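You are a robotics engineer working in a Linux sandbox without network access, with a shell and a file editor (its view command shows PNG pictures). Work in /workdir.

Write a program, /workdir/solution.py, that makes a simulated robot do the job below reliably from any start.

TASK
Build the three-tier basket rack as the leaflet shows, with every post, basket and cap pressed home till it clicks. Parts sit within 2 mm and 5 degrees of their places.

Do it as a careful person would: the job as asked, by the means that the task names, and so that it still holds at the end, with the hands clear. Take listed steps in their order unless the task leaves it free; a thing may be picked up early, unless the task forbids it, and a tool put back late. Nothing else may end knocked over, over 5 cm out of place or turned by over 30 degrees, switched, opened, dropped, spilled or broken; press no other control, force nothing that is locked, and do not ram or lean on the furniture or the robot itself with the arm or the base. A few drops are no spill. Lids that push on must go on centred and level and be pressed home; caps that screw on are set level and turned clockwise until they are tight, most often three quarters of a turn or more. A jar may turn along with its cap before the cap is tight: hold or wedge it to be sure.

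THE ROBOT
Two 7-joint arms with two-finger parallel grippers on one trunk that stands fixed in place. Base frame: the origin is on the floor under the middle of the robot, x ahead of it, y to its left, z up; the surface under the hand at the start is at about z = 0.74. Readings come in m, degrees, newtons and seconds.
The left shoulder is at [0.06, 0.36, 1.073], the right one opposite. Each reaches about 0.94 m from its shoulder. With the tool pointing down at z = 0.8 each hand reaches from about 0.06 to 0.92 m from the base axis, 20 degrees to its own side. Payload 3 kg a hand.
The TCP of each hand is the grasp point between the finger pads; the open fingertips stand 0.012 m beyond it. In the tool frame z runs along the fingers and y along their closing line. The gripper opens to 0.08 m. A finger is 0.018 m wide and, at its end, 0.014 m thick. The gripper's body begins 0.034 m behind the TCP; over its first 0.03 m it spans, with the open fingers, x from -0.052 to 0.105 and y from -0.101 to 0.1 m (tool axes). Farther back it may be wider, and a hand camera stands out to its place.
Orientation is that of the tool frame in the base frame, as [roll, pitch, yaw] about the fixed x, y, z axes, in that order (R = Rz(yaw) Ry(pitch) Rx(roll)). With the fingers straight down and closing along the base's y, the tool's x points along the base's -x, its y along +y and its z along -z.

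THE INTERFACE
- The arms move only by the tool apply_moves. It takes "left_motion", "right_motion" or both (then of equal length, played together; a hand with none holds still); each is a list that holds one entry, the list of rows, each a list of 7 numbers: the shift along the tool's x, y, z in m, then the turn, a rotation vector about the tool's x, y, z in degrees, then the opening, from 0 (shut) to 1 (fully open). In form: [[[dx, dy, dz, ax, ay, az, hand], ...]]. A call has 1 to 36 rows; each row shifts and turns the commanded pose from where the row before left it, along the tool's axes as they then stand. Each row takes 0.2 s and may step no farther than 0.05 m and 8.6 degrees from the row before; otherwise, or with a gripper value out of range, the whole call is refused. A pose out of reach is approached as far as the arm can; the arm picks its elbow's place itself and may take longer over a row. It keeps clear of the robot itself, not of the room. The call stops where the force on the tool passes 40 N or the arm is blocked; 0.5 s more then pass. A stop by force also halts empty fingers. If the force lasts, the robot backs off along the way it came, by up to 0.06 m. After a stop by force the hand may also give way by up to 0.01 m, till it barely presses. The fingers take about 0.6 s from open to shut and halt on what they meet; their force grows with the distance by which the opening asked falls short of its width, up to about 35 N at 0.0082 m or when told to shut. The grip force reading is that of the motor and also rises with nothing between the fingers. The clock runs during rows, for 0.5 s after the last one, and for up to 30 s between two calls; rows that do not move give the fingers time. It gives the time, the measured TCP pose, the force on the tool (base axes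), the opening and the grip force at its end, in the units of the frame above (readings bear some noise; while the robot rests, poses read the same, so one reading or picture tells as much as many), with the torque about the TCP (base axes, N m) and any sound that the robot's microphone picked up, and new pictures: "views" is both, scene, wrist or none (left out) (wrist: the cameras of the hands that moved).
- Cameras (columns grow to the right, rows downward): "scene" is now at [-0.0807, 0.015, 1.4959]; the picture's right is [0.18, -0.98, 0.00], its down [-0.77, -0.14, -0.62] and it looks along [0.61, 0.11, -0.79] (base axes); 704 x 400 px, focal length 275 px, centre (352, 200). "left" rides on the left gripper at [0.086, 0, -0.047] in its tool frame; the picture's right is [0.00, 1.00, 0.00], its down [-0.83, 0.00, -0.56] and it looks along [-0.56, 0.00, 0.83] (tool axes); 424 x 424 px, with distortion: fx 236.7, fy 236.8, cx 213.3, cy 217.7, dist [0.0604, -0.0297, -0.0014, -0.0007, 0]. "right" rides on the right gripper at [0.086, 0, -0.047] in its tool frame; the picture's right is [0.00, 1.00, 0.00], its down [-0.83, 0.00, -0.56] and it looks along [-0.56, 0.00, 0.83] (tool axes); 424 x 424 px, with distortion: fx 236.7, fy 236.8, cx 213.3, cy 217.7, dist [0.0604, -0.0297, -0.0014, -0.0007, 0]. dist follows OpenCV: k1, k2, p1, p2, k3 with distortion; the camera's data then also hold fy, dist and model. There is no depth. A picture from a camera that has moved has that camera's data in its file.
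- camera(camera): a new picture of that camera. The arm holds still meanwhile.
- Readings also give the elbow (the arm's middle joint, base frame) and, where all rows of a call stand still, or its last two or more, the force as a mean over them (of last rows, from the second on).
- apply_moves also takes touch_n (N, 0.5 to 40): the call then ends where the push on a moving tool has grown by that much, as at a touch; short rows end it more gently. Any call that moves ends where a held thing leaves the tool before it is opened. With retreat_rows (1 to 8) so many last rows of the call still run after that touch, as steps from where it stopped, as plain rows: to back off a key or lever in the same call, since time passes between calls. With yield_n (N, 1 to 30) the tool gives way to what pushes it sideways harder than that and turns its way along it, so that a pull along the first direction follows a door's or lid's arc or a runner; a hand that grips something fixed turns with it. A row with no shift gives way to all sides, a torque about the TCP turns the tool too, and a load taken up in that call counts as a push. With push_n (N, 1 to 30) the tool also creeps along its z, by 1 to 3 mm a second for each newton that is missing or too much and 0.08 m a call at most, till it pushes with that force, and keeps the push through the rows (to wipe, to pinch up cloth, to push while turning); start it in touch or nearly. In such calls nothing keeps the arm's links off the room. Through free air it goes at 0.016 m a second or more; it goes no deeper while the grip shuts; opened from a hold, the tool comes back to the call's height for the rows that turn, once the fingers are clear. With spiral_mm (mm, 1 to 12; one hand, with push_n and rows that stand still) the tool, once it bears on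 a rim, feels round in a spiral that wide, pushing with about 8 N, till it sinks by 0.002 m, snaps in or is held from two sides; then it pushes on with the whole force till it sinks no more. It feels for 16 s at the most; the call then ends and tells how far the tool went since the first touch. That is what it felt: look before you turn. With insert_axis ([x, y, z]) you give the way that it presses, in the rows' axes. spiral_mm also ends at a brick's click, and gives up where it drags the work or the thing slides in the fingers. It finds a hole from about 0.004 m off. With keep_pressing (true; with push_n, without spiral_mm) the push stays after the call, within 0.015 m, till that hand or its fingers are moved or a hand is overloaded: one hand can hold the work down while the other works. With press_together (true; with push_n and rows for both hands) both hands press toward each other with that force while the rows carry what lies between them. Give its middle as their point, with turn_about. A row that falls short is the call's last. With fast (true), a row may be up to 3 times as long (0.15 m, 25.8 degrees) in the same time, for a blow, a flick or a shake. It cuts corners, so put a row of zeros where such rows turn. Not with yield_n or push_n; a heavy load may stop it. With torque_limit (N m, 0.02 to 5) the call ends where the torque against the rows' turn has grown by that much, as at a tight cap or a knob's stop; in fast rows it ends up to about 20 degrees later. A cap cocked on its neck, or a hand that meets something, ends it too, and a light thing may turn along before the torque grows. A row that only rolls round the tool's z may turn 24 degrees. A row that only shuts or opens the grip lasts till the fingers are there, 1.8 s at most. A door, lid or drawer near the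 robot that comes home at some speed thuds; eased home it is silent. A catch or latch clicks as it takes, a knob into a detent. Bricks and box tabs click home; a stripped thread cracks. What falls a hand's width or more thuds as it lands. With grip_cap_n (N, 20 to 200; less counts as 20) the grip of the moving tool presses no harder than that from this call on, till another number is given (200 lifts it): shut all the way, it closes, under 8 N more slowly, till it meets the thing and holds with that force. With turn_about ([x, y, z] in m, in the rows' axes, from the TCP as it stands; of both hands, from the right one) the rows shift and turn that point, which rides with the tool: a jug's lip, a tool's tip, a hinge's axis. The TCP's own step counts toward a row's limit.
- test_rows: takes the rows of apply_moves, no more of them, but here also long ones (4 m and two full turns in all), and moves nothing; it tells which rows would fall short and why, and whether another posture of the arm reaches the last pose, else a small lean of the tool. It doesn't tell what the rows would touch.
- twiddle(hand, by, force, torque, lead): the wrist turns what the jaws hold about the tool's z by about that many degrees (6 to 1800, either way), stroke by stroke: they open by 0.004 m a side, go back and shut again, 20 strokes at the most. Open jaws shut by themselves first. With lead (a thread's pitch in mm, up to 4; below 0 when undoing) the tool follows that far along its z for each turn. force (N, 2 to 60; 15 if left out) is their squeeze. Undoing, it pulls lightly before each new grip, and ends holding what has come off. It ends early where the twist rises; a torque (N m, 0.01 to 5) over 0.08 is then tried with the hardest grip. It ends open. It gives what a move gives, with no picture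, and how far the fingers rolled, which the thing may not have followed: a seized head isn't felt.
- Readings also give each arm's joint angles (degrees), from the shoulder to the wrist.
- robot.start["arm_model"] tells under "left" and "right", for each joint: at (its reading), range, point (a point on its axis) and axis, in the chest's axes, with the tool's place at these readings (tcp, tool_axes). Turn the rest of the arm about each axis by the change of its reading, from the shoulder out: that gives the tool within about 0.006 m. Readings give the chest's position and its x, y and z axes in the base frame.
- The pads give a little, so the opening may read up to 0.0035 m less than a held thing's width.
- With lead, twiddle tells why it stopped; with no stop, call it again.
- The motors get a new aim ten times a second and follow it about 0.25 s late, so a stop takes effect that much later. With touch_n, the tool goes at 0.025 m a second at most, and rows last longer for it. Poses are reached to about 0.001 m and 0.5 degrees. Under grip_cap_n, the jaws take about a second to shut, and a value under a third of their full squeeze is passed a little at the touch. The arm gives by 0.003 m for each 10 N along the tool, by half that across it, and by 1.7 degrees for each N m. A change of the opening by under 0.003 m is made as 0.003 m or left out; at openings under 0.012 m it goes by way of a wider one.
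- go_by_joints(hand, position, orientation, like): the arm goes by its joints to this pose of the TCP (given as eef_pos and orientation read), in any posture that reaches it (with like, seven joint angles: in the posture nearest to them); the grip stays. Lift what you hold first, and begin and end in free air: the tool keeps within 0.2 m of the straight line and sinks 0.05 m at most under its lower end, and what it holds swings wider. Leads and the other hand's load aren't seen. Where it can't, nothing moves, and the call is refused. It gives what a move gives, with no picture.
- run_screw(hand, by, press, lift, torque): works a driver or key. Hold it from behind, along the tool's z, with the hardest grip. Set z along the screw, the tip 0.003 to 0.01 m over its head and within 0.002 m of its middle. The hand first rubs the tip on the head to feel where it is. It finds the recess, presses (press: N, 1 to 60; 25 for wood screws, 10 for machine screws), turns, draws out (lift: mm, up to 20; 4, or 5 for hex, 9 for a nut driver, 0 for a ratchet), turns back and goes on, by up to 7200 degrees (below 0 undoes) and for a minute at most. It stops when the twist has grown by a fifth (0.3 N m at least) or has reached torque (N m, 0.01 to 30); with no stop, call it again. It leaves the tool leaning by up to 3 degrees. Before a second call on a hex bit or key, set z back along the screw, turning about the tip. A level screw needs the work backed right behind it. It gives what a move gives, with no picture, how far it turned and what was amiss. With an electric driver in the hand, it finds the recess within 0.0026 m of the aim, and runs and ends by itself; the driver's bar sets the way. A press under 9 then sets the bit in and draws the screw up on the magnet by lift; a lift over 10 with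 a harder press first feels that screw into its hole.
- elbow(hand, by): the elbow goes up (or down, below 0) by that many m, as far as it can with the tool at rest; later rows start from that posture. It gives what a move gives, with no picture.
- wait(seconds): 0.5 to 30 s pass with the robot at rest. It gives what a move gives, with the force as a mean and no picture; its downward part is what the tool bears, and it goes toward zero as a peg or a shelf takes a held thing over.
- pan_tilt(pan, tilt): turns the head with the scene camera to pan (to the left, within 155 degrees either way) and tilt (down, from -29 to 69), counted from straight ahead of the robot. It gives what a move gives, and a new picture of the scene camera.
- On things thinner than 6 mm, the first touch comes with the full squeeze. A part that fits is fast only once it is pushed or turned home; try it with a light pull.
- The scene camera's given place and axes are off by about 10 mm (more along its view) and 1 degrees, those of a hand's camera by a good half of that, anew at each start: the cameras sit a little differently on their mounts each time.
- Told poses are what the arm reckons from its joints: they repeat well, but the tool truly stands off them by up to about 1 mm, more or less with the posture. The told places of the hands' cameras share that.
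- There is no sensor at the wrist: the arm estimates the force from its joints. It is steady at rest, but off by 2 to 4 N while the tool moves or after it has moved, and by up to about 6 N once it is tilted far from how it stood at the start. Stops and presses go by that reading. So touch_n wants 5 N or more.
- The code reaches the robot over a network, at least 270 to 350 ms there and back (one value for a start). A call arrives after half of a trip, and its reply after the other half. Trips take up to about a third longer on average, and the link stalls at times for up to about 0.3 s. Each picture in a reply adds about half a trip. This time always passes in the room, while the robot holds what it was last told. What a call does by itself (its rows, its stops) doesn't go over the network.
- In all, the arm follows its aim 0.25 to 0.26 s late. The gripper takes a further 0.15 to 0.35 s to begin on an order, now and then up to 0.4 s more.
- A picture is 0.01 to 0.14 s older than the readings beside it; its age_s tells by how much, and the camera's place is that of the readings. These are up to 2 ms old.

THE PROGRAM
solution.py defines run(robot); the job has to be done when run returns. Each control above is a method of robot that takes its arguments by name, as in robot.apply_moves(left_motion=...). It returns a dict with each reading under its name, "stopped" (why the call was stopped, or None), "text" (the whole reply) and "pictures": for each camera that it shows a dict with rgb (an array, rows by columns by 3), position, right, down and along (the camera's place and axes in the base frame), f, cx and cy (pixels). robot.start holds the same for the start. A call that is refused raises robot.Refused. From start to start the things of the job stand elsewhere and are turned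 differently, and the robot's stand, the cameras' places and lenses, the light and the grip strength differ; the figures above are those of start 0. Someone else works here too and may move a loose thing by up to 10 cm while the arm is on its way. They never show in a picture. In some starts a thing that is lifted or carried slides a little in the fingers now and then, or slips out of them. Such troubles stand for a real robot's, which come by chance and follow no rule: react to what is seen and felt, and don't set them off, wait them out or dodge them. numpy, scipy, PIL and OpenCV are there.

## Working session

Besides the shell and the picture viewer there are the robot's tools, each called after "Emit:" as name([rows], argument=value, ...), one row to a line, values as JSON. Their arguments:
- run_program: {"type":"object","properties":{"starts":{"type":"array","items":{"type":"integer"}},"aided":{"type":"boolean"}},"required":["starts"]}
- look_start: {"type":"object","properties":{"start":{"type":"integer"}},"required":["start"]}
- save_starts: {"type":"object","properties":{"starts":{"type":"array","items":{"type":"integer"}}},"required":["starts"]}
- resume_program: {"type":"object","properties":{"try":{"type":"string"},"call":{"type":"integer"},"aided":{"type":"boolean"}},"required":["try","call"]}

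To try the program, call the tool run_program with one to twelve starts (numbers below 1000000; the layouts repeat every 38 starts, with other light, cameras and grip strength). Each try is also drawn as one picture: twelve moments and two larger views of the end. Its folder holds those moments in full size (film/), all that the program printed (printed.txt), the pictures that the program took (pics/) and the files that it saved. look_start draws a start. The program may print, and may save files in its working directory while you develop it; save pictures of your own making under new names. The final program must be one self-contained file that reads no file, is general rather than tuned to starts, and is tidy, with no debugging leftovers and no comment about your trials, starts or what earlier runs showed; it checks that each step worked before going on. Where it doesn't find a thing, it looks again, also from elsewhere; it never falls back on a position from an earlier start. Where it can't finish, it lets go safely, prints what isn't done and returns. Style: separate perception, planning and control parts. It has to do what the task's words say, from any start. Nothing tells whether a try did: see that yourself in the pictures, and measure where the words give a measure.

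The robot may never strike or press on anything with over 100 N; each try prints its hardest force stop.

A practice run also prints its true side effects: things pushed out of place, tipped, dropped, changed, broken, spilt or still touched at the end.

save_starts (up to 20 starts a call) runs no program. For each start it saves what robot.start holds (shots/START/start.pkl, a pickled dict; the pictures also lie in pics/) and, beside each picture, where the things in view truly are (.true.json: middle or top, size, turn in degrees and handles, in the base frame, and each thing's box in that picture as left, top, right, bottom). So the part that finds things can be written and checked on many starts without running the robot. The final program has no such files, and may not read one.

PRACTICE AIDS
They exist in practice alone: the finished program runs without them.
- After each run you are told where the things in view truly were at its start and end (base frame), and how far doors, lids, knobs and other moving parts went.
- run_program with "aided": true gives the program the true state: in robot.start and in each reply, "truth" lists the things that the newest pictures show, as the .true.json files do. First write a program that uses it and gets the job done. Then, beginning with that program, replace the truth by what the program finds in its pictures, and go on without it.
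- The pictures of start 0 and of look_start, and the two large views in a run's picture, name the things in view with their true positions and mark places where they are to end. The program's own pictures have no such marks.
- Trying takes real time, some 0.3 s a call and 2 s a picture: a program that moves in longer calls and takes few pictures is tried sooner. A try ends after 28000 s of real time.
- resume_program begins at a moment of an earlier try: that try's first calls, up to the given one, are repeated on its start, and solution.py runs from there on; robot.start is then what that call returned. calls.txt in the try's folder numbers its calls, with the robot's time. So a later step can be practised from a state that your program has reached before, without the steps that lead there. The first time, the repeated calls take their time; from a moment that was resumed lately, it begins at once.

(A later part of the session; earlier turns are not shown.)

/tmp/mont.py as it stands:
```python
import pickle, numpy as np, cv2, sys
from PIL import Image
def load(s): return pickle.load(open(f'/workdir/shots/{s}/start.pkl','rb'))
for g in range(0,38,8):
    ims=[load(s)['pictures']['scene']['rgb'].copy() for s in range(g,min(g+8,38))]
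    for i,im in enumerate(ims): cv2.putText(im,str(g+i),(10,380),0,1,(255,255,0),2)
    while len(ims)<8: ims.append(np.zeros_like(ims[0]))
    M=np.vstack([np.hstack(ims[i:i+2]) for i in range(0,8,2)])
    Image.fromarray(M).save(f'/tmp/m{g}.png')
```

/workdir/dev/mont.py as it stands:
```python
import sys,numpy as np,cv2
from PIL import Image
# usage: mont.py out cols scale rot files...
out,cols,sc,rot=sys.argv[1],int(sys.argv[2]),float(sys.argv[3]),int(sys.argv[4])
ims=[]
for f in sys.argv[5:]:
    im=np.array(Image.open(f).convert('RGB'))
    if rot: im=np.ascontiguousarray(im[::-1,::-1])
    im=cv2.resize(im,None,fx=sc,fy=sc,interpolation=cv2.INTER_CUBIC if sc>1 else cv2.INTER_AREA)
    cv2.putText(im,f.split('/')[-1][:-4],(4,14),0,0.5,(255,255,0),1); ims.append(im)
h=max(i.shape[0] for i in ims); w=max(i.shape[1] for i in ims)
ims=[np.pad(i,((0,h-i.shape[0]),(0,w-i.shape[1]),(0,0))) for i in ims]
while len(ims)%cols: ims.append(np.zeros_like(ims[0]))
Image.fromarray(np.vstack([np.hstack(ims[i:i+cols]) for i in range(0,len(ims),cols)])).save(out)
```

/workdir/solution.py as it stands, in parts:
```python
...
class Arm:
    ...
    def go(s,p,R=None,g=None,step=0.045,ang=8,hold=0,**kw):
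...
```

```bash
cd /workdir; python3 dev/mont.py /tmp/m1.png 3 0.9 0 $(for i in 8 9 10 11 12 13 14 15 16 17 18 19; do echo shots/$i/pics/000_scene.png; done); python3 dev/mont.py /tmp/m2.png 3 0.9 0 $(for i in 20 21 22 23 24 25 26 27 28 29 30 31; do echo shots/$i/pics/000_scene.png; done); python3 - <<'E'
import pickle,numpy as np,json
for s in range(38):
    d=pickle.load(open(f'shots/{s}/start.pkl','rb'))
    t=json.load(open(f'shots/{s}/pics/000_scene.true.json'))['things']
    caps=[(x['centre'],x['tilt']) for x in t if 'cap' in x['name']]
    b={x['name'].split()[-2]:(x['centre'][:2],x['yaw'],x['tilt']) for x in t if x['name'].endswith('basket')}
    print(s,d['left_eef_pos'],d['right_eef_pos'],round(d['pictures']['left']['f']),b,[c[1] for c in caps])
E
```

```text
0 [0.5003, 0.2654, 1.0414] [0.6095, -0.1848, 1.0201] 237 {'blue': ([0.523, 0.118], 6.0, 0), 'pink': ([0.614, 0.348], 96.0, 0), 'yellow': ([0.666, -0.257], 142.0, 0)} [180, 0, 0]
1 [0.5952, 0.2934, 1.0138] [0.6411, -0.2351, 1.0227] 237 {'blue': ([0.552, 0.014], -162.0, 0), 'pink': ([0.662, 0.264], -165.0, 0), 'yellow': ([0.661, -0.255], -158.0, 0)} [0, 0, 0]
2 [0.487, 0.2934, 1.0365] [0.6247, -0.1978, 1.0916] 237 {'blue': ([0.631, 0.067], 98.0, 0), 'pink': ([0.631, 0.358], 8.0, 0), 'yellow': ([0.641, -0.249], -106.0, 0)} [0, 0, 0]
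3 [0.4767, 0.36, 1.0272] [0.5954, -0.154, 1.0056] 237 {'blue': ([0.628, 0.101], -128.0, 0), 'pink': ([0.667, 0.437], 29.0, 0), 'yellow': ([0.668, -0.201], 162.0, 0)} [0, 0, 0]
4 [0.6772, 0.1628, 1.0226] [0.5861, -0.3606, 1.0153] 237 {'blue': ([0.459, -0.002], -1.0, 0), 'pink': ([0.529, 0.289], 94.0, 0), 'yellow': ([0.561, -0.229], -79.0, 0)} [0, 0, 0]
5 [0.4817, 0.2799, 1.1022] [0.6409, -0.2111, 1.0176] 237 {'blue': ([0.736, 0.105], 4.0, 0), 'pink': ([0.766, 0.369], -160.0, 0), 'yellow': ([0.755, -0.245], -38.0, 0)} [0, 0, 0]
6 [0.6626, 0.1545, 1.0833] [0.5802, -0.2803, 1.0372] 237 {'blue': ([0.672, -0.058], -162.0, 0), 'pink': ([0.734, 0.269], 48.0, 0), 'yellow': ([0.718, -0.4], -77.0, 0)} [0, 134, 0]
7 [0.5167, 0.2485, 1.0509] [0.6521, -0.2497, 1.0207] 237 {'blue': ([0.651, 0.057], -136.0, 0), 'pink': ([0.833, 0.317], -164.0, 0), 'yellow': ([0.825, -0.313], 78.0, 0)} [0, 69, 0]
8 [0.5416, 0.2214, 1.0882] [0.6148, -0.2805, 1.0267] 237 {'blue': ([0.678, -0.065], -22.0, 0), 'pink': ([0.691, 0.204], 85.0, 0), 'yellow': ([0.715, -0.398], 166.0, 0)} [0, 0, 0]
9 [0.4894, 0.2256, 1.0505] [0.5702, -0.2911, 1.039] 237 {'blue': ([0.693, -0.01], -86.0, 0), 'pink': ([0.748, 0.302], -74.0, 0), 'yellow': ([0.789, -0.312], -167.0, 0)} [0, 0, 0]
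10 [0.5464, 0.2289, 1.0721] [0.5303, -0.2493, 1.0438] 237 {'blue': ([0.588, -0.028], 11.0, 0), 'pink': ([0.746, 0.334], 77.0, 7), 'yellow': ([0.746, -0.31], -103.0, 0)} [0, 0, 0]
11 [0.4998, 0.2134, 1.0965] [0.5002, -0.2926, 1.0423] 237 {'blue': ([0.473, -0.006], -170.0, 0), 'pink': ([0.616, 0.302], 140.0, 0), 'yellow': ([0.635, -0.345], 130.0, 0)} [0, 68, 90]
12 [0.5629, 0.3195, 1.0917] [0.6099, -0.2362, 1.0454] 237 {'blue': ([0.527, 0.063], -20.0, 0), 'pink': ([0.66, 0.346], -19.0, 0), 'yellow': ([0.683, -0.263], -176.0, 0)} [0, 0, 0]
13 [0.4695, 0.2544, 1.0996] [0.5416, -0.2359, 1.0065] 237 {'blue': ([0.619, 0.012], 156.0, 0), 'pink': ([0.731, 0.315], -99.0, 0), 'yellow': ([0.727, -0.208], 174.0, 0)} [0, 180, 0]
14 [0.5317, 0.2744, 1.0355] [0.5713, -0.1701, 1.0115] 237 {'blue': ([0.606, 0.027], 175.0, 0), 'pink': ([0.73, 0.3], -45.0, 0), 'yellow': ([0.739, -0.269], 129.0, 0)} [0, 0, 0]
15 [0.5848, 0.3456, 1.0674] [0.5044, -0.1566, 1.1067] 237 {'blue': ([0.654, 0.1], 179.0, 0), 'pink': ([0.737, 0.376], -90.0, 0), 'yellow': ([0.806, -0.294], 157.0, 5)} [0, 0, 0]
16 [0.4953, 0.3796, 1.0191] [0.4793, -0.0759, 1.023] 237 {'blue': ([0.567, 0.096], 44.0, 0), 'pink': ([0.636, 0.38], -171.0, 0), 'yellow': ([0.616, -0.193], -86.0, 0)} [0, 69, 0]
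17 [0.542, 0.2044, 1.0938] [0.5002, -0.1832, 1.0594] 237 {'blue': ([0.566, 0.01], 3.0, 0), 'pink': ([0.732, 0.256], -21.0, 0), 'yellow': ([0.747, -0.314], -3.0, 5)} [0, 0, 0]
18 [0.6569, 0.1962, 1.0038] [0.6102, -0.218, 1.0317] 237 {'blue': ([0.675, -0.009], -7.0, 0), 'pink': ([0.728, 0.309], 59.0, 0), 'yellow': ([0.72, -0.245], -28.0, 0)} [0, 0, 0]
19 [0.5319, 0.2936, 1.0807] [0.6388, -0.2025, 1.0119] 237 {'blue': ([0.633, 0.071], -172.0, 0), 'pink': ([0.781, 0.327], 113.0, 0), 'yellow': ([0.736, -0.285], 64.0, 0)} [180, 0, 0]
20 [0.6058, 0.2945, 1.0117] [0.5741, -0.2022, 1.0205] 237 {'blue': ([0.778, -0.001], 100.0, 0), 'pink': ([0.837, 0.295], -98.0, 0), 'yellow': ([0.809, -0.321], -51.0, 0)} [0, 0, 0]
21 [0.6241, 0.2732, 1.0753] [0.4683, -0.2167, 1.018] 237 {'blue': ([0.632, 0.024], 107.0, 0), 'pink': ([0.62, 0.317], -79.0, 0), 'yellow': ([0.674, -0.29], 59.0, 0)} [0, 0, 0]
22 [0.4809, 0.2145, 1.0083] [0.5924, -0.2581, 1.032] 237 {'blue': ([0.706, 0.035], -176.0, 0), 'pink': ([0.798, 0.346], 95.0, 8), 'yellow': ([0.797, -0.302], -119.0, 0)} [0, 0, 0]
23 [0.5596, 0.2107, 1.022] [0.6266, -0.2581, 1.0204] 237 {'blue': ([0.705, 0.075], -13.0, 0), 'pink': ([0.855, 0.332], 92.0, 0), 'yellow': ([0.89, -0.23], 2.0, 5)} [0, 0, 0]
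24 [0.4943, 0.174, 1.0086] [0.5506, -0.2768, 1.089] 237 {'blue': ([0.531, -0.052], 89.0, 0), 'pink': ([0.647, 0.221], -67.0, 0), 'yellow': ([0.663, -0.414], 13.0, 0)} [0, 0, 0]
25 [0.4992, 0.1994, 1.0935] [0.4686, -0.2378, 1.022] 237 {'blue': ([0.61, 0.025], -161.0, 0), 'pink': ([0.775, 0.32], -55.0, 0), 'yellow': ([0.779, -0.303], -11.0, 0)} [180, 0, 180]
26 [0.5189, 0.2644, 1.0422] [0.5591, -0.2223, 1.0785] 237 {'blue': ([0.652, 0.015], -89.0, 0), 'pink': ([0.759, 0.33], -65.0, 0), 'yellow': ([0.751, -0.268], 179.0, 0)} [0, 0, 0]
27 [0.6137, 0.2777, 1.052] [0.4839, -0.2305, 1.0003] 237 {'blue': ([0.66, 0.059], -4.0, 0), 'pink': ([0.755, 0.302], -22.0, 0), 'yellow': ([0.703, -0.287], -77.0, 0)} [0, 0, 0]
28 [0.4884, 0.2736, 1.1103] [0.6537, -0.2396, 1.0971] 237 {'blue': ([0.687, 0.046], -89.0, 0), 'pink': ([0.752, 0.356], -70.0, 6), 'yellow': ([0.744, -0.29], -119.0, 6)} [0, 0, 0]
29 [0.6051, 0.1737, 1.0313] [0.5011, -0.2729, 1.0203] 237 {'blue': ([0.505, -0.041], -4.0, 0), 'pink': ([0.672, 0.207], 103.0, 0), 'yellow': ([0.678, -0.395], 134.0, 0)} [0, 69, 0]
30 [0.5478, 0.271, 1.0456] [0.565, -0.2735, 1.0053] 237 {'blue': ([0.754, 0.008], 78.0, 0), 'pink': ([0.874, 0.275], 13.0, 0), 'yellow': ([0.851, -0.348], -2.0, 0)} [0, 0, 0]
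31 [0.5321, 0.2321, 1.0347] [0.5682, -0.3038, 1.1088] 237 {'blue': ([0.611, 0.004], 59.0, 0), 'pink': ([0.74, 0.336], -97.0, 0), 'yellow': ([0.73, -0.305], 77.0, 0)} [134, 0, 0]
32 [0.5149, 0.313, 1.0186] [0.6212, -0.2502, 1.044] 237 {'blue': ([0.704, 0.067], 85.0, 0), 'pink': ([0.751, 0.367], -67.0, 0), 'yellow': ([0.776, -0.206], -102.0, 0)} [0, 0, 0]
33 [0.5438, 0.1601, 1.0556] [0.6194, -0.2778, 1.0517] 237 {'blue': ([0.673, -0.017], -5.0, 0), 'pink': ([0.741, 0.225], -6.0, 5), 'yellow': ([0.707, -0.233], 5.0, 0)} [0, 0, 0]
34 [0.5382, 0.2281, 1.0788] [0.666, -0.1706, 1.0642] 237 {'blue': ([0.805, 0.056], -173.0, 0), 'pink': ([0.858, 0.295], 174.0, 0), 'yellow': ([0.877, -0.212], -46.0, 0)} [0, 180, 0]
35 [0.5411, 0.3523, 1.053] [0.6318, -0.1486, 1.001] 237 {'blue': ([0.647, 0.092], 21.0, 0), 'pink': ([0.732, 0.364], -133.0, 0), 'yellow': ([0.731, -0.203], 155.0, 0)} [0, 0, 0]
36 [0.5516, 0.1958, 1.1105] [0.5342, -0.2261, 1.0276] 237 {'blue': ([0.661, 0.002], 104.0, 0), 'pink': ([0.713, 0.36], 179.0, 0), 'yellow': ([0.712, -0.321], -160.0, 0)} [0, 0, 0]
37 [0.4745, 0.2276, 1.1079] [0.5173, -0.1838, 1.0908] 237 {'blue': ([0.738, 0.014], -24.0, 0), 'pink': ([0.865, 0.313], 135.0, 0), 'yellow': ([0.859, -0.259], -72.0, 0)} [180, 0, 0]
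```

View /tmp/m1.png

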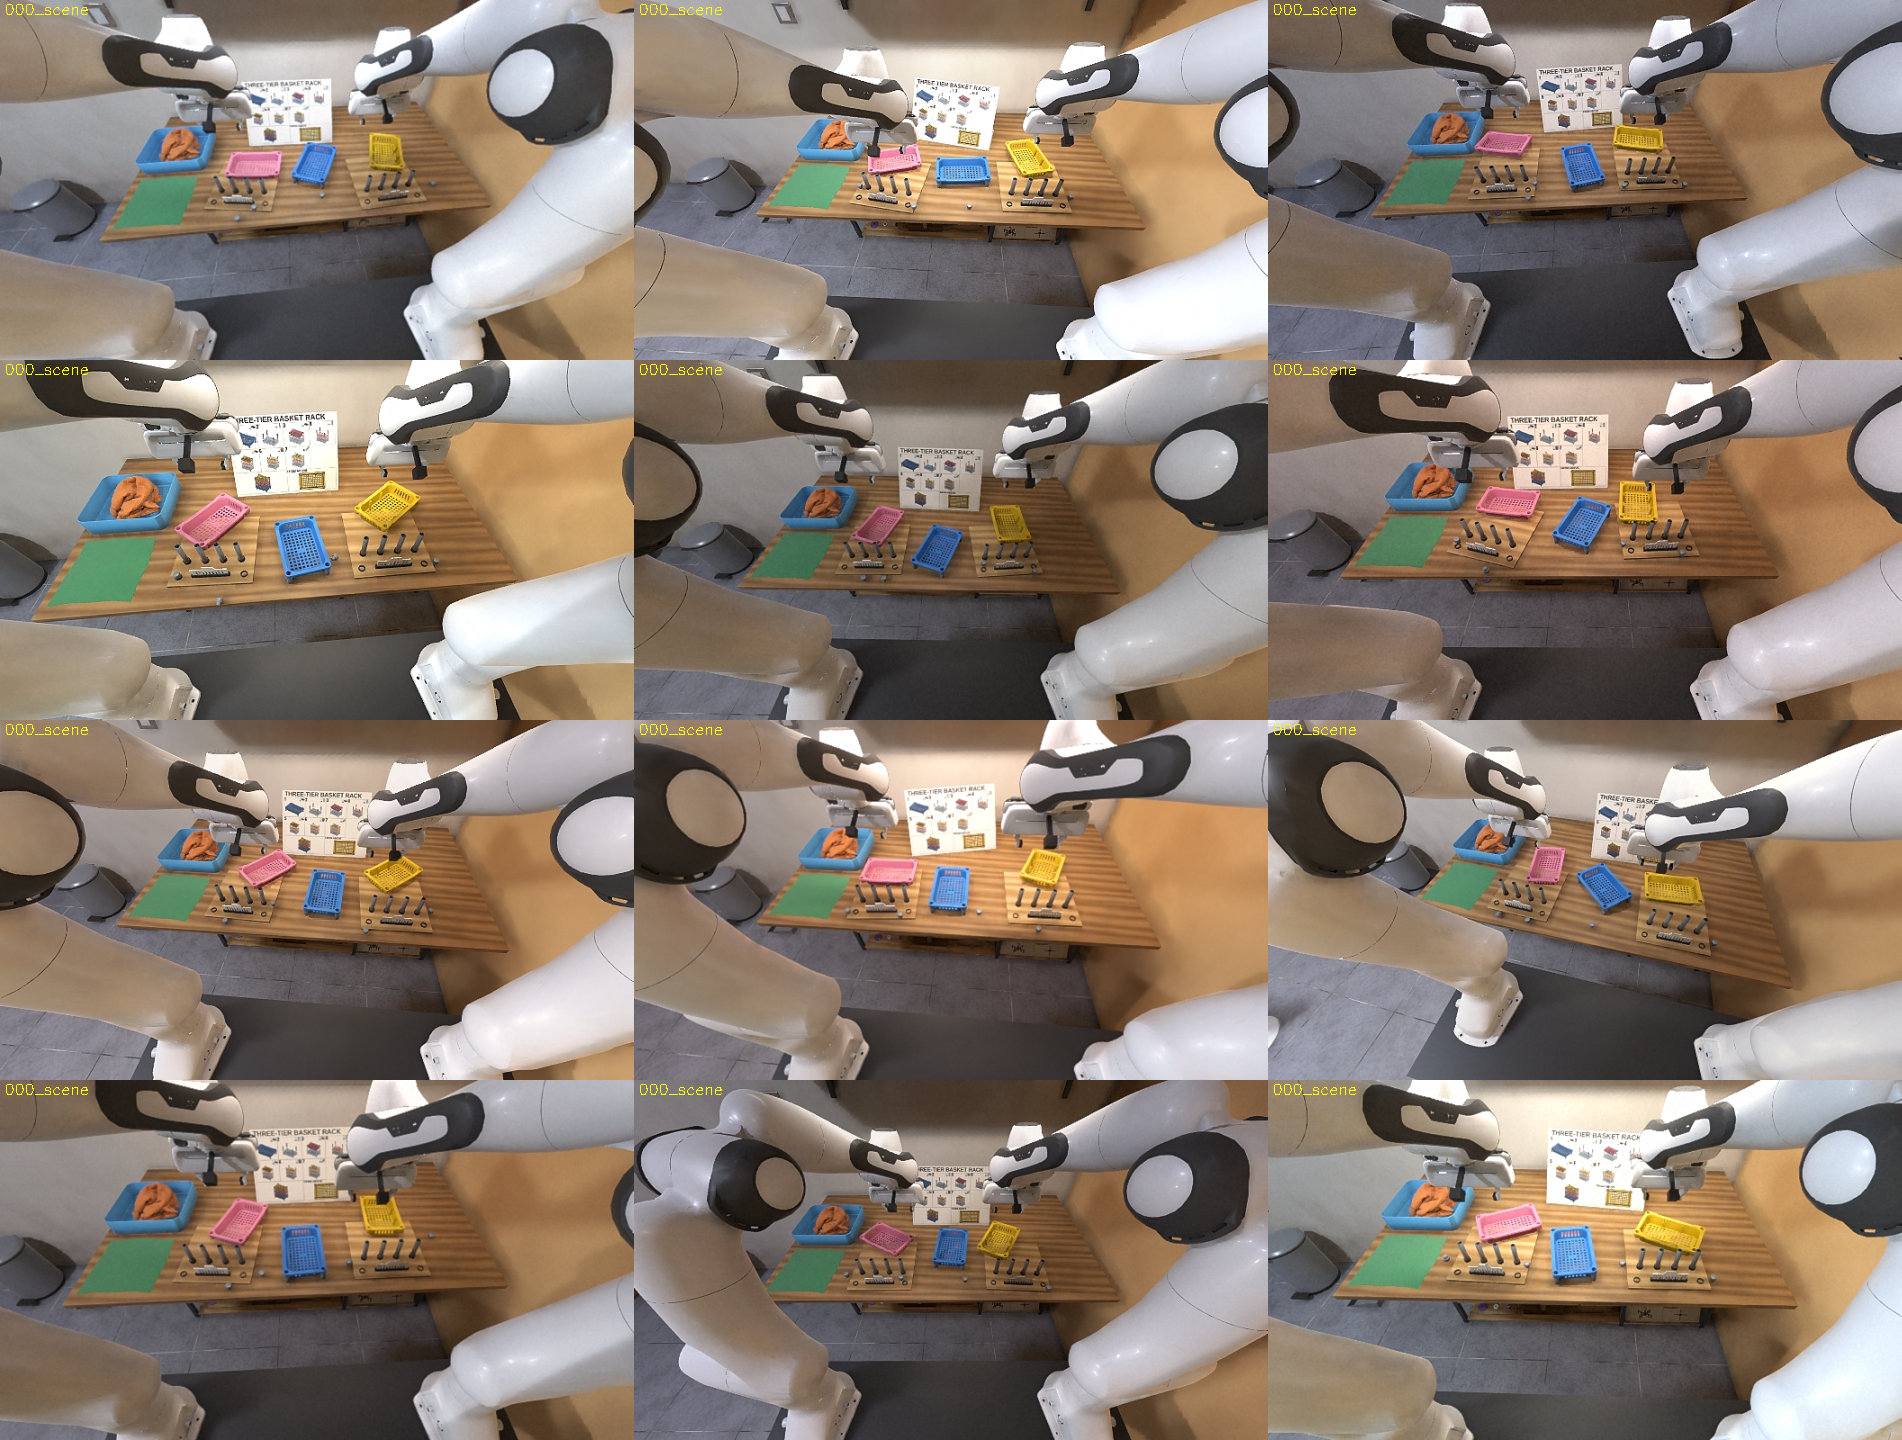

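```bash
cd /workdir; python3 dev/mont.py /tmp/m1.png 4 1.0 1 $(for i in 6 7 11 12 16 23; do echo shots/$i/pics/000_left.png shots/$i/pics/000_right.png; done); ls runs/011_start0/pics | head -80; cat runs/011_start0/calls.txt | head -20
```

```text
000_left.json
000_left.png
000_right.json
000_right.png
000_scene.json
000_scene.png
009_left.json
009_left.png
029_left.json
029_left.png
036_left.json
036_left.png
053_left.json
053_left.png
069_left.json
069_left.png
079_left.json
079_left.png
082_left.json
082_left.png
086_left.json
086_left.png
1 1.6 s apply_moves
2 3.3 s apply_moves
3 5.1 s apply_moves
4 6.5 s apply_moves
5 8.8 s apply_moves
6 10.4 s apply_moves
7 10.7 s camera
8 12.3 s apply_moves
9 14.4 s apply_moves
10 21.6 s apply_moves
11 24.6 s apply_moves
12 27.5 s apply_moves
13 28.9 s apply_moves
14 30.2 s apply_moves
15 32.5 s apply_moves
16 33.7 s apply_moves
17 35.3 s apply_moves
18 36.8 s apply_moves
19 38.3 s apply_moves
20 41.5 s apply_moves
```

View /tmp/m1.png

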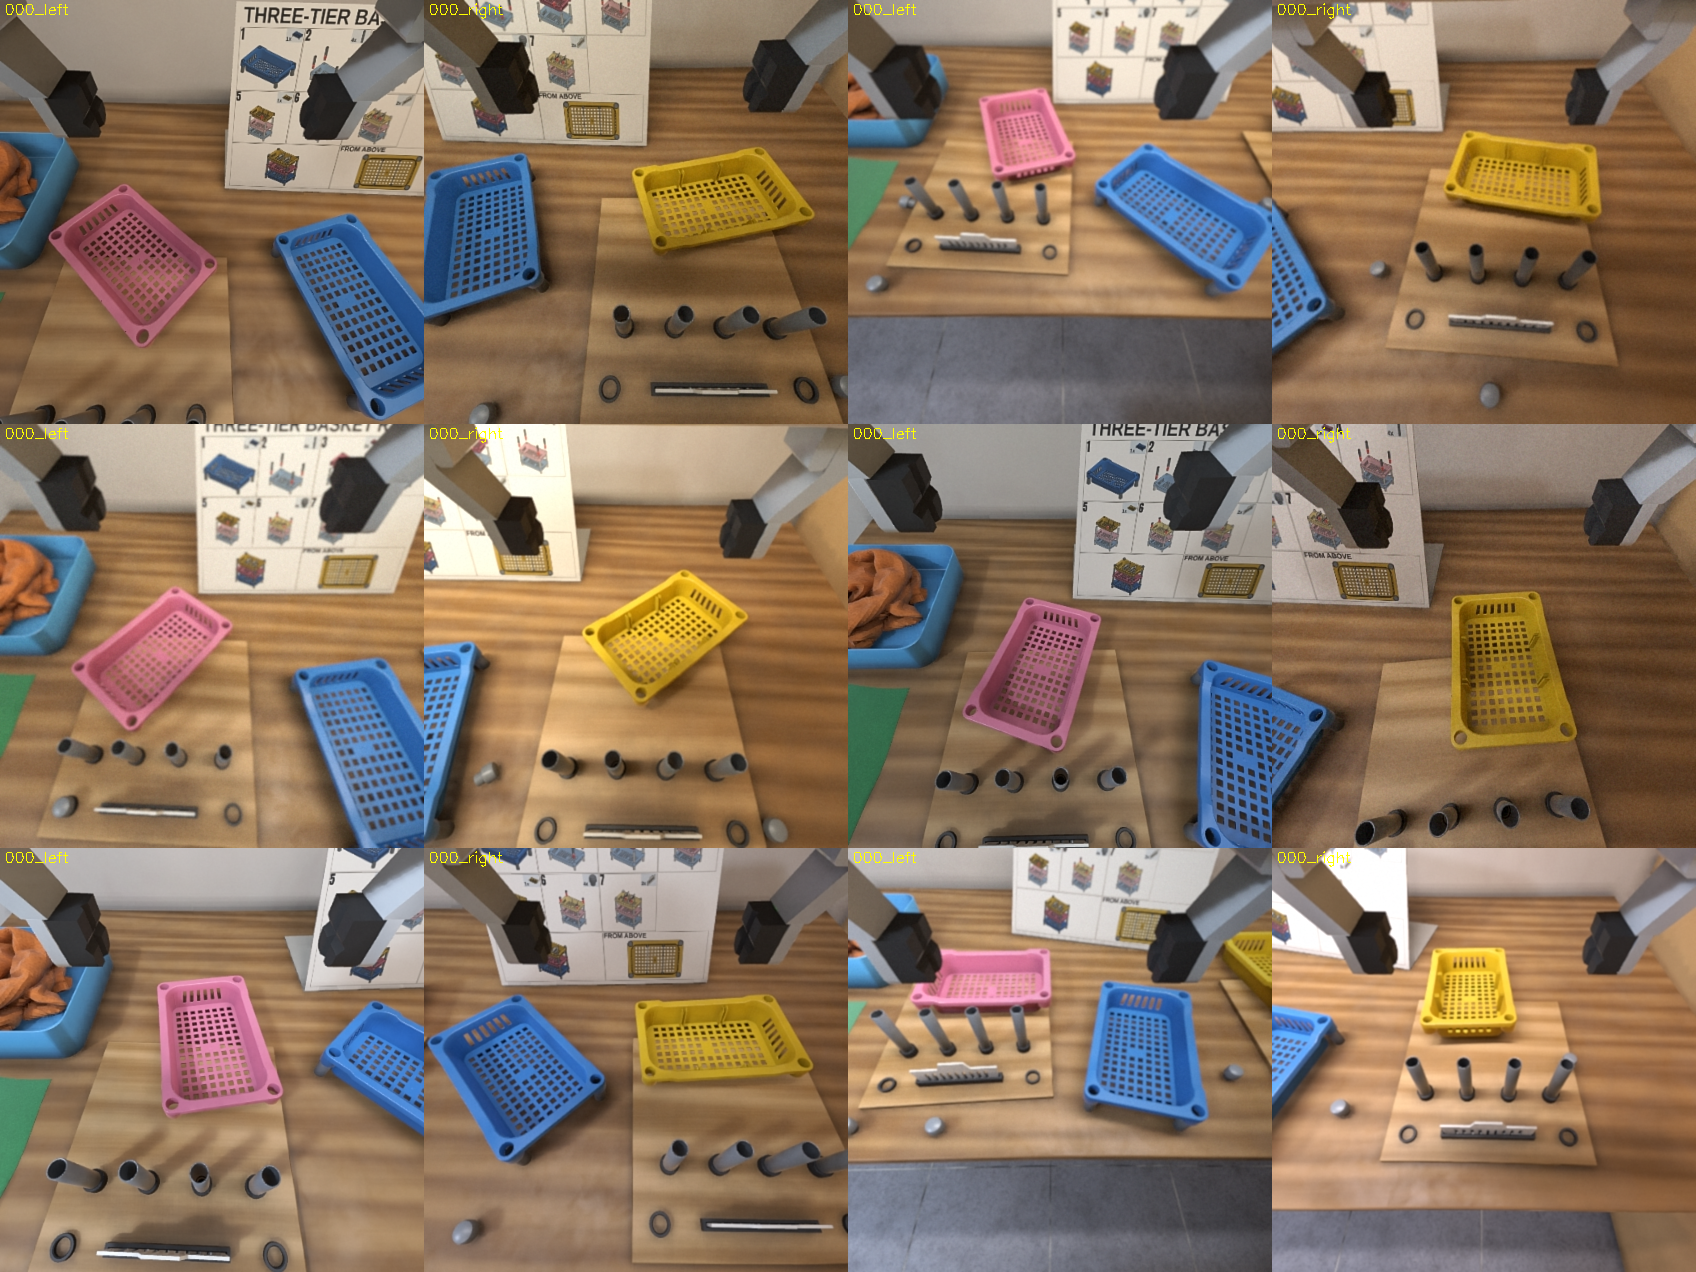

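```bash
cd /workdir; grep -l -i "short\|reach" runs/*/printed.txt; for r in 004 005 006; do echo == $r; head -c 1500 runs/${r}_start0/printed.txt; done; grep -c test_rows runs/*/calls.txt; df -h /workdir | tail -1; python3 - <<'E'
import pickle
d=pickle.load(open('/workdir/shots/0/start.pkl','rb'))
print(d.keys()); print(d['arm_model']['left'])
E
```

```text
runs/004_start0/printed.txt
== 004
clock: 4.1
left_eef_pos: [0.7336, 0.1296, 1.0393]
left_orientation: [-179.8, 27.6, -179.9]
left_ft_force: [-1.8, 0.5, -0.6]
left_mean force: [-0.73, 0.25, -0.05]
left_wrist_torque: [0.09, -0.18, -0.09]
left_finger_gap: 0.0799
left_grip_force: 0.1
left_joint angles: [12.1, 19.6, 7.9, 105.7, -22.7, 30.3, 36.3]
left_elbow: [0.237, 0.3099, 1.3429]
right_eef_pos: [0.55, -0.3502, 1.0504]
right_orientation: [-180.0, 0.0, -180.0]
right_ft_force: [0.7, -1.7, -1.3]
right_mean force: [0.74, -1.51, -1.3]
right_wrist_torque: [0.15, 0.24, -0.04]
right_finger_gap: 0.0799
right_grip_force: 0.1
right_joint angles: [3.4, -8.5, -2.2, 131.5, -0.4, 56.9, 1.5]
right_elbow: [0.0951, -0.3608, 1.3978]
left joints allow a turn about the tool's z of: [260.0, -130.0]
chest position: [0.0001, -0.0002, 1.0729]
chest axes: [[1.0, -0.0001, 0.0], [0.0001, 1.0, 0.0001], [0.0, -0.0001, 1.0]]
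head pan, tilt: [10.2, 51.8]
clock: 6.2
left_eef_pos: [0.8641, 0.2403, 1.0467]
left_orientation: [-179.9, 24.4, 179.9]
left_ft_force: [-2.0, 1.7, 1.2]
left_mean force: [-1.08, 1.39, 0.14]
left_wrist_torque: [-0.22, 0.01, -0.11]
left_finger_gap: 0.0799
left_grip_force: 0.0
left_joint angles: [2.2, 38.9, 9.5, 73.6, -13.2, 44.2, 15.7]
left_elbow: [0.321, 0.336, 1.2681]
right_eef_pos: [0.55, -0.3499, 1.0504]
right_orientation: [-180.0, 0.0, -180.0]
right_ft_force: [1.2, -1.8, -1.3]
right_mean force: [0.96, -1.82, -1.22]
right_wrist_torque: [0.2, 0.27, -0.07]
right_finger_gap: 0.0799
right_grip_force: 0.1
right_joint angles: [3== 005
[{'name': 'footed blue basket', 'centre': [0.523, 0.118, 0.767], 'size': [0.232, 0.148, 0.054], 'yaw': 6.0, 'tilt': 0, 'foot_top_z': [0.74, 0.794]}, {'name': 'white basket divider', 'centre': [0.436, 0.405, 0.774], 'size': [0.116, 0.002, 0.05], 'yaw': -90.0, 'tilt': 0, 'foot_top_z': [0.749, 0.799]}]
0.0 {'name': 'grey dome cap', 'centre': [0.465, 0.575, 0.752], 'size': [0.022, 0.022, 0.024], 'yaw': -82.0, 'tilt': 180, 'foot_top_z': [0.74, 0.764]}
0.0 {'name': 'grey dome cap', 'centre': [0.385, 0.494, 0.752], 'size': [0.022, 0.022, 0.024], 'yaw': -176.0, 'tilt': 0, 'foot_top_z': [0.74, 0.764]}
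0.0 {'name': 'grey dome cap', 'centre': [0.389, -0.022, 0.752], 'size': [0.022, 0.022, 0.024], 'yaw': -16.0, 'tilt': 0, 'foot_top_z': [0.74, 0.764]}
== 006
2.0 [0.7018, -0.2577, 0.8562] [179.7, -28.7, -179.9] None
6.2 [0.4137, -0.0398, 0.796] [-180.0, -0.3, 179.9] None
10.1 [0.4276, -0.1999, 0.8629] [180.0, 10.6, 179.8] None
clock: 18.0
left_eef_pos: [0.4936, 0.3151, 0.8247]
left_orientation: [-180.0, 0.0, 180.0]
left_ft_force: [-0.2, 1.2, 0.8]
left_mean force: [-0.32, 1.15, 0.66]
left_wrist_torque: [-0.16, -0.01, 0.01]
left_finger_gap: 0.0162
left_grip_force: 34.6
left_joint angles: [2.9, 11.3, 2.7, 149.3, -1.6, 19.3, 7.2]
left_elbow: [0.2032, 0.349, 1.3669]
right_eef_pos: [0.5503, -0.3, 0.9999]
right_orientation: [-179.9, -0.1, 180.0]
right_ft_force: [-0.2, 0.1, 0.2]
right_mean force: [-0.17, 0.05, 0.22]
right_wrist_torque: [-0.01, 0.07, -0.01]
right_finger_gap: 0.0799
right_grip_force: 0.2
right_joint angles: [3.7, -3.9, 3.2, 134.4, 0.2, 49.6, 6.8]
right_elbow: [0.12, -0.3511, 1.394]
left joints allow a turn about the tool's z of: [260.0, -160.0]
chest position: [0.0, -0.0001, 1.0729]
chest axes: [[1.0, 0.0, 0.0], [0.0, 1.0, 0.0], [0.0, 0.0, 1.0]]
head pan, tilt: [10.2, 51.8]
clock: 20.0
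left_eef_pos: [0.4942, 0.3153, 0.9497]
left_orientation: [-180.0, 0.0, 180.0]
left_ft_force: [-0.6, 0.9, 0.5]
left_mean force: [-0.62, 1.22, 0.98]
left_wrist_torque: [-0.01, -0.15, 0.0]
left_finger_gap: 0.0162
left_grip_force: 34.9
left_joint angles: [2.6, -8.0, 3.3, 147.9, 0.7, 40.1, 5.4]
left_elbow: [0.0982, 0.354, 1.3971]
right_eef_pos: [0.5503, -0.2999, 0.9999]
right_orientation: [-179.9, -0.1, 180.0]
right_ft_force: [1.8, -2.3, -1.2]
rigruns/004_start0/calls.txt:0
runs/005_start0/calls.txt:0
runs/006_start0/calls.txt:0
runs/007_start0/calls.txt:0
runs/008_start0/calls.txt:0
runs/009_start0/calls.txt:0
runs/010_start0/calls.txt:0
runs/011_start0/calls.txt:0
runs/012_start0/calls.txt:0
runs/013_start0/calls.txt:0
runs/014_start0/calls.txt:0
runs/015_start0/calls.txt:0
/dev/vda        252G  1.6G   80G   2% /
dict_keys(['stopped', 'text', 'clock', 'left_eef_pos', 'left_orientation', 'left_ft_force', 'left_wrist_torque', 'left_finger_gap', 'left_grip_force', 'left_joint angles', 'left_elbow', 'right_eef_pos', 'right_orientation', 'right_ft_force', 'right_wrist_torque', 'right_finger_gap', 'right_grip_force', 'right_joint angles', 'right_elbow', 'chest position', 'chest axes', 'head pan, tilt', 'pictures', 'arm_model'])
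{'at': [5.62, -14.75, 6.3, 139.42, 1.95, 55.24, 10.63], 'range': [[-164.0, 164.0], [-99.0, 99.0], [-164.0, 164.0], [6.0, 174.0], [-164.0, 164.0], [-33.0, 179.0], [-209.0, 119.0]], 'point': [[0.06, 0.36, 0.0], [0.06, 0.36, 0.0], [-0.0201, 0.3679, 0.3056], [0.058, 0.3511, 0.3265], [0.4138, 0.2816, 0.1754], [0.4138, 0.2816, 0.1754], [0.5003, 0.2654, 0.0684]], 'axis': [[0.0, 0.0, -1.0], [0.0979, 0.9952, 0.0], [0.2534, -0.0249, -0.967], [0.203, 0.9788, 0.028], [-0.8077, 0.1513, 0.5698], [0.1841, 0.9829, 0.0], [-0.0004, 0.0001, 1.0]], 'slides': [False, False, False, False, False, False, False], 'tcp': [0.5004, 0.2654, -0.0316], 'tool_axes': [[-1.0, -0.0004, -0.0004], [-0.0004, 1.0, -0.0001], [0.0004, -0.0001, -1.0]]}
```

```bash
mkdir -p /workdir/dev/src; cd /workdir/dev/src; cat > 00_head.py <<'E'
"""Builds the three-tier basket rack in the order of its leaflet.

Blue basket, four posts, pink basket, four posts, yellow basket, four caps, two dividers.
The file has four parts: geometry, perception, planning and control. Lengths are in metres,
angles in degrees unless they are rotation vectors, and poses are 4 x 4 matrices.
"""
import itertools
from dataclasses import dataclass, field

import cv2
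import numpy as np
from scipy import ndimage
from scipy.optimize import least_squares, minimize
from scipy.spatial import cKDTree
from scipy.spatial.transform import Rotation

# ======================================================================================
# Geometry: the parts, the hand, and poses
# ======================================================================================

UP = np.array([0.0, 0.0, 1.0])
TABLE_GUESS = 0.74
BOARD_HEIGHT = 0.009

# A basket's frame lies in the middle of its perforated floor, with x along its length.
BASKET_HALF = np.array([0.116, 0.074])
HOLE_PITCH = np.array([0.013464, 0.0132])
HOLE_INDEX = np.array([(i, j) for i in np.arange(13) - 6 for j in np.arange(8) - 3.5
                       if not (i == 0 and abs(j) < 1)])
HOLES = np.column_stack([HOLE_INDEX * HOLE_PITCH, np.zeros(len(HOLE_INDEX))])
SOCKET_HEIGHT = 0.044
SOCKETS = np.array([(x * 0.1044, y * 0.0623, SOCKET_HEIGHT) for x in (1, -1) for y in (1, -1)])
RIM_HEIGHT, RIM_MIDDLE = 0.037, 0.0682
SLOT_OFFSET = 0.0337
FLOOR_HALF_THICKNESS = 0.0015
FOOT_HEIGHT = 0.010
TIER_PITCH = 0.088

# Posts and caps have their frame at the tip of the spigot, with z along their axis.
# A profile is a list of (radius, height) rings.
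POST_PROFILE = np.array([(0.007, 0), (0.007, 0.012), (0.0083, 0.012), (0.0083, 0.088)])
POST_LENGTH, POST_SPIGOT = 0.088, 0.012
CAP_PROFILE = np.array([(0.0069, 0), (0.0069, 0.010), (0.0106, 0.010), (0.0106, 0.0205),
                        (0.0085, 0.0228), (0.004, 0.024)])
CAP_LENGTH, CAP_SPIGOT = 0.024, 0.010

# A divider's frame lies in the middle of its lower edge, with x along that edge.
DIVIDER_HEIGHT = 0.050

SHOULDERS = {'left': np.array([0.06, 0.36, 1.073]), 'right': np.array([0.06, -0.36, 1.073])}
SIDES = {'left': 1, 'right': -1}
FULL_GAP = 0.08
FINGERTIP = 0.012
FINGERS_DOWN = np.diag([-1.0, 1.0, -1.0])


def frame(position=(0, 0, 0), rotvec=(0, 0, 0)):
    pose = np.eye(4)
    pose[:3, :3] = Rotation.from_rotvec(rotvec).as_matrix()
    pose[:3, 3] = position
    return pose


def level_frame(position, yaw):
    return frame(position, np.radians(yaw) * UP)


def axis_frame(position, axis):
    """The frame at position whose z is the given axis."""
    pose = frame(position)
    pose[:3, :3] = Rotation.align_vectors([axis], [UP])[0].as_matrix()
    return pose


def transform(pose, points):
    return np.asarray(points, float) @ pose[:3, :3].T + pose[:3, 3]


def inverse(pose):
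    return np.linalg.inv(pose)


def shifted(pose, shift):
    """The pose moved by a shift given in the base frame."""
    return frame(shift) @ pose


def at_height(pose, z):
    return shifted(pose, (z - pose[2, 3]) * UP)


def yaw_of(pose):
    return np.degrees(np.arctan2(pose[1, 0], pose[0, 0]))


def tilt_of(pose):
    return np.degrees(np.arccos(np.clip(pose[2, 2], -1, 1)))


def wrap(angle, period=360):
    return (angle + period / 2) % period - period / 2


def unit(vector):
    return np.asarray(vector, float) / np.linalg.norm(vector, axis=-1, keepdims=True)


def difference(pose, other):
    """Distance and angle between two poses."""
    turn = Rotation.from_matrix(pose[:3, :3].T @ other[:3, :3])
    return np.linalg.norm(pose[:3, 3] - other[:3, 3]), np.degrees(turn.magnitude())


def tool_pose(position, yaw=0.0, lean=0.0, roll=0.0):
    """Fingers down, turned by yaw; a positive lean raises the side of the hand camera."""
    pose = level_frame(position, yaw)
    pose[:3, :3] = pose[:3, :3] @ FINGERS_DOWN
    return pose @ frame(rotvec=np.radians([roll, lean, 0]))


def tool_angles(pose):
    """The yaw, lean and roll that tool_pose takes to give this orientation."""
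    _, _, z, w = Rotation.from_matrix(pose[:3, :3] @ FINGERS_DOWN).as_quat()
    yaw = wrap(np.degrees(2 * np.arctan2(z, w)))
    swing = Rotation.from_matrix(tool_pose((0, 0, 0), yaw)[:3, :3].T @ pose[:3, :3])
    roll, lean, _ = swing.as_rotvec(degrees=True)
    return np.array([yaw, lean, roll])


E
cat > 30_arm.py <<'E'
# ======================================================================================
# Control: one arm
# ======================================================================================

class Arm:
    """Turns target poses into rows, and keeps track of the pose that was last commanded."""

    MAX_ROWS = 36

    def __init__(self, robot, name):
        self.robot, self.name, self.side = robot, name, SIDES[name]
        self.mount = np.zeros(6)
        self.read(robot.start)
        self.aim = self.pose.copy()
        self.opening = min(self.gap, FULL_GAP)

    def read(self, reply):
        self.pose = frame(reply[self.name + '_eef_pos'])
        angles = reply[self.name + '_orientation']
        self.pose[:3, :3] = Rotation.from_euler('xyz', angles, degrees=True).as_matrix()
        self.gap = reply[self.name + '_finger_gap']
        self.force = np.array(reply[self.name + '_ft_force'])
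        self.stopped = bool(reply['stopped'])
        self.heard = str(reply.get('heard') or '')

    def view(self, reply):
        return View(reply['pictures'][self.name], self)

    def look(self):
        reply = self.robot.camera(camera=self.name)
        self.read(reply)
        return self.view(reply)

    def path(self, start, goal, step, turn, pivot):
        """Evenly spaced poses up to the goal, along which the pivot goes straight."""
        ends = [wrist_angles(self.name, pose) for pose in (start, goal)]
        points = [transform(pose, pivot) for pose in (start, goal)]
        sweep = np.linalg.norm(ends[1] - ends[0])
        length = np.linalg.norm(points[1] - points[0]) + np.radians(sweep) * np.linalg.norm(pivot)
        count = max(1, int(np.ceil(length / step)), int(np.ceil(sweep / turn)))
        return [tool_pose(points[0] + u * (points[1] - points[0]),
                          *(ends[0] + u * (ends[1] - ends[0]))) @ frame(-np.asarray(pivot))
                for u in np.arange(1, count + 1) / count]

    def rows(self, goals, step=0.045, turn=7.5, pivot=(0, 0, 0)):
        rows, pose = [], self.aim
        for goal in goals:
            for following in self.path(pose, goal, step, turn, pivot):
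                move = inverse(pose) @ following
                rotvec = Rotation.from_matrix(move[:3, :3]).as_rotvec(degrees=True)
                rows.append([*map(float, move[:3, 3]), *map(float, rotvec),
                             float(self.opening / FULL_GAP)])
                pose = following
        return rows

    def move(self, *goals, opening=None, rest=0, step=0.045, pivot=(0, 0, 0), **options):
        """Goes through the goals and rests for some rows. False if the robot stopped it."""
        if opening is not None:
            self.opening = opening
        goals = list(goals) or [self.aim]
        rows = self.rows(goals + goals[-1:] * rest, step, pivot=pivot)
        heard = ''
        for part in np.array_split(np.array(rows), -(-len(rows) // self.MAX_ROWS)):
            self.read(self.robot.apply_moves(**{self.name + '_motion': [part.tolist()]}, **options))
            heard = self.heard = heard + self.heard
            if self.stopped:
                self.aim = self.pose.copy()
                return False
        self.aim = goals[-1].copy()
        return True

    def trim(self):
        """In free air: takes up what the commanded pose has drifted from the true one."""
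        error = inverse(self.aim) @ self.pose
        distance, angle = difference(self.aim, self.pose)
        gain = 1.0 if distance > 0.001 or angle > 0.6 else 0.3
        rotvec = Rotation.from_matrix(error[:3, :3]).as_rotvec()
        self.aim = self.aim @ frame(gain * error[:3, 3], gain * rotvec)


E
cat > 20_reach.py <<'E'
# ======================================================================================
# Planning
# ======================================================================================

def wrist_middle(arm, pose):
    """The tool yaw at which the wrist's last joint is in the middle of its range."""
    x, y = pose[:2, 3] - SHOULDERS[arm][:2]
    return np.degrees(np.arctan2(y, x)) - 45 * SIDES[arm]


def wrist_angles(arm, pose):
    """Yaw, lean and roll, with the yaw counted the way round that the wrist can turn."""
    angles = tool_angles(pose)
    middle = wrist_middle(arm, pose) if np.hypot(*angles[1:]) < 60 else 0.0
    angles[0] = middle + wrap(angles[0] - middle)
    return angles


def reach_margin(arm, pose):
    """How much farther the arm could stretch at this pose; negative where it cannot go."""
    along = pose[:3, 2]
    wrist = pose[:3, 3] - 0.207 * along - SHOULDERS[arm]
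    wrist -= 0.088 * unit(wrist - along * (wrist @ along))
    stretch = np.linalg.norm(wrist)
    spare_turn = 150 - abs(wrap(tool_angles(pose)[0] - wrist_middle(arm, pose)))
    return min(0.705 - stretch, stretch - 0.17, spare_turn * 0.003)


E
cat > 10_view.py <<'E'
# ======================================================================================
# Perception: pictures
# ======================================================================================

class View:
    """A picture of a hand camera, placed with the arm's current estimate of its mount."""

    def __init__(self, picture, arm):
        self.arm, self.tool, self.gap = arm, arm.pose.copy(), arm.gap
        self.rgb = np.asarray(picture['rgb'])
        axes = np.column_stack([picture['right'], picture['down'], picture['along']])
        self.told = frame(picture['position'], Rotation.from_matrix(axes).as_rotvec())
        self.focal = np.array([picture['f'], picture.get('fy', picture['f'])], float)
        self.centre = np.array([picture['cx'], picture['cy']], float)
        self.distortion = np.array(picture.get('dist', np.zeros(5)), float)


E
cat > /tmp/collect.py <<'E'
def run(robot):
    import time
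    t0=time.time()
    L,R=Arm(robot,'left'),Arm(robot,'right'); arms={'left':L,'right':R}
    truth=robot.start['truth']; truth=truth['things'] if isinstance(truth,dict) else truth
    n=[0]
    def shot(a,T,tag,**kw):
        m=reach_margin(a.name,T)
        if m<-0.005: print('skip',tag,round(m,3)); return
        ok=a.move(T,rest=1,**kw); d=difference(a.aim,a.pose); a.trim(); a.look(); n[0]+=1
        print('SHOT',a.name,tag,ok,round(d[0]*1e3,1),round(d[1],2),round(m,3))
    def park(a): a.move(tool_pose((0.42,0.45*a.side,1.12)))
    print(robot.test_rows(left_motion=[[[0.6,0,0,0,0,0,1],[-1.2,0,0,0,0,0,1]]]))
    for a in (L,R):
        shot(a,tool_pose((0.64,0.36*a.side,1.12)),'survey'); shot(a,tool_pose((0.38,0.44*a.side,1.12)),'survey')
    blue=[t for t in truth if 'blue' in t['name']][0]; c=np.r_[blue['centre'][:2],0.75]
    for a in (L,R):
        s=a.side
        shot(a,tool_pose((0.42,0.10*s,1.12)),'survey')
        for yaw,lean,roll,d in [(0,0,0,.18),(40*s,20,0,.17),(-40*s,25,0,.17),(-90*s,0,0,.17),(-100*s,25,0,.17),(-165*s,-15,0,.17)]:
            T=tool_pose(c,yaw,lean,roll)@frame((-0.02,0,-d))
            for k in range(8):
                if reach_margin(a.name,T)>0: break
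                T=shifted(T,0.015*unit((SHOULDERS[a.name]-T[:3,3])*[1,1,0]))
            shot(a,T,'calib')
        a.move(at_height(tool_pose(a.aim[:3,3],-60*s),1.0))
        mine=[t for t in truth if (t['centre'][1]>0.03)==(s>0)]
        for t in mine:
            x,y,z=t['centre']
            if 'cap' in t['name']:
                for yaw in (0,-90*s): shot(a,tool_pose((x,y,0.875),yaw),'cap')
            if 'divider' in t['name']:
                shot(a,tool_pose((x,y,0.875),wrap(t['yaw']+90,180)),'divider')
                shot(a,tool_pose((x,y,0.875),wrap(t['yaw']+90,180)-90*s),'divider')
            if t['name'] in('pink basket','yellow basket'):
                T=tool_pose((x,y,0.93),wrap(t['yaw']+45*s,180)-45*s)
                for k in range(12):
                    if reach_margin(a.name,T)>0: break
                    T=shifted(T,0.015*unit((SHOULDERS[a.name]-T[:3,3])*[1,1,0]))
                shot(a,T,'basket')
        for t in [t for t in mine if 'post' in t['name']][:2]:
            shot(a,tool_pose((*t['centre'][:2],0.89),0),'post')
        park(a)
    print('real',time.time()-t0,n)
E
cat 00_head.py 10_view.py 20_reach.py 30_arm.py /tmp/collect.py > /workdir/solution.py; cd /workdir; python3 -c "
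from solution import *
for a in [(10,20,5),(-170,40,0),(90,90,0)]: print(tool_angles(tool_pose((0,0,0),*a)))
print(tool_pose((0,0,0),90,90).round(2), reach_margin('left',tool_pose((0.83,0.36,0.87))))"
```

```text
[10. 20.  5.]
[-1.70000000e+02  4.00000000e+01 -2.24169903e-16]
[90. 90.  0.]
[[-0. -1. -0.  0.]
 [-0.  0. -1.  0.]
 [ 1.  0. -0.  0.]
 [ 0.  0.  0.  1.]] 0.022988269895597657
```

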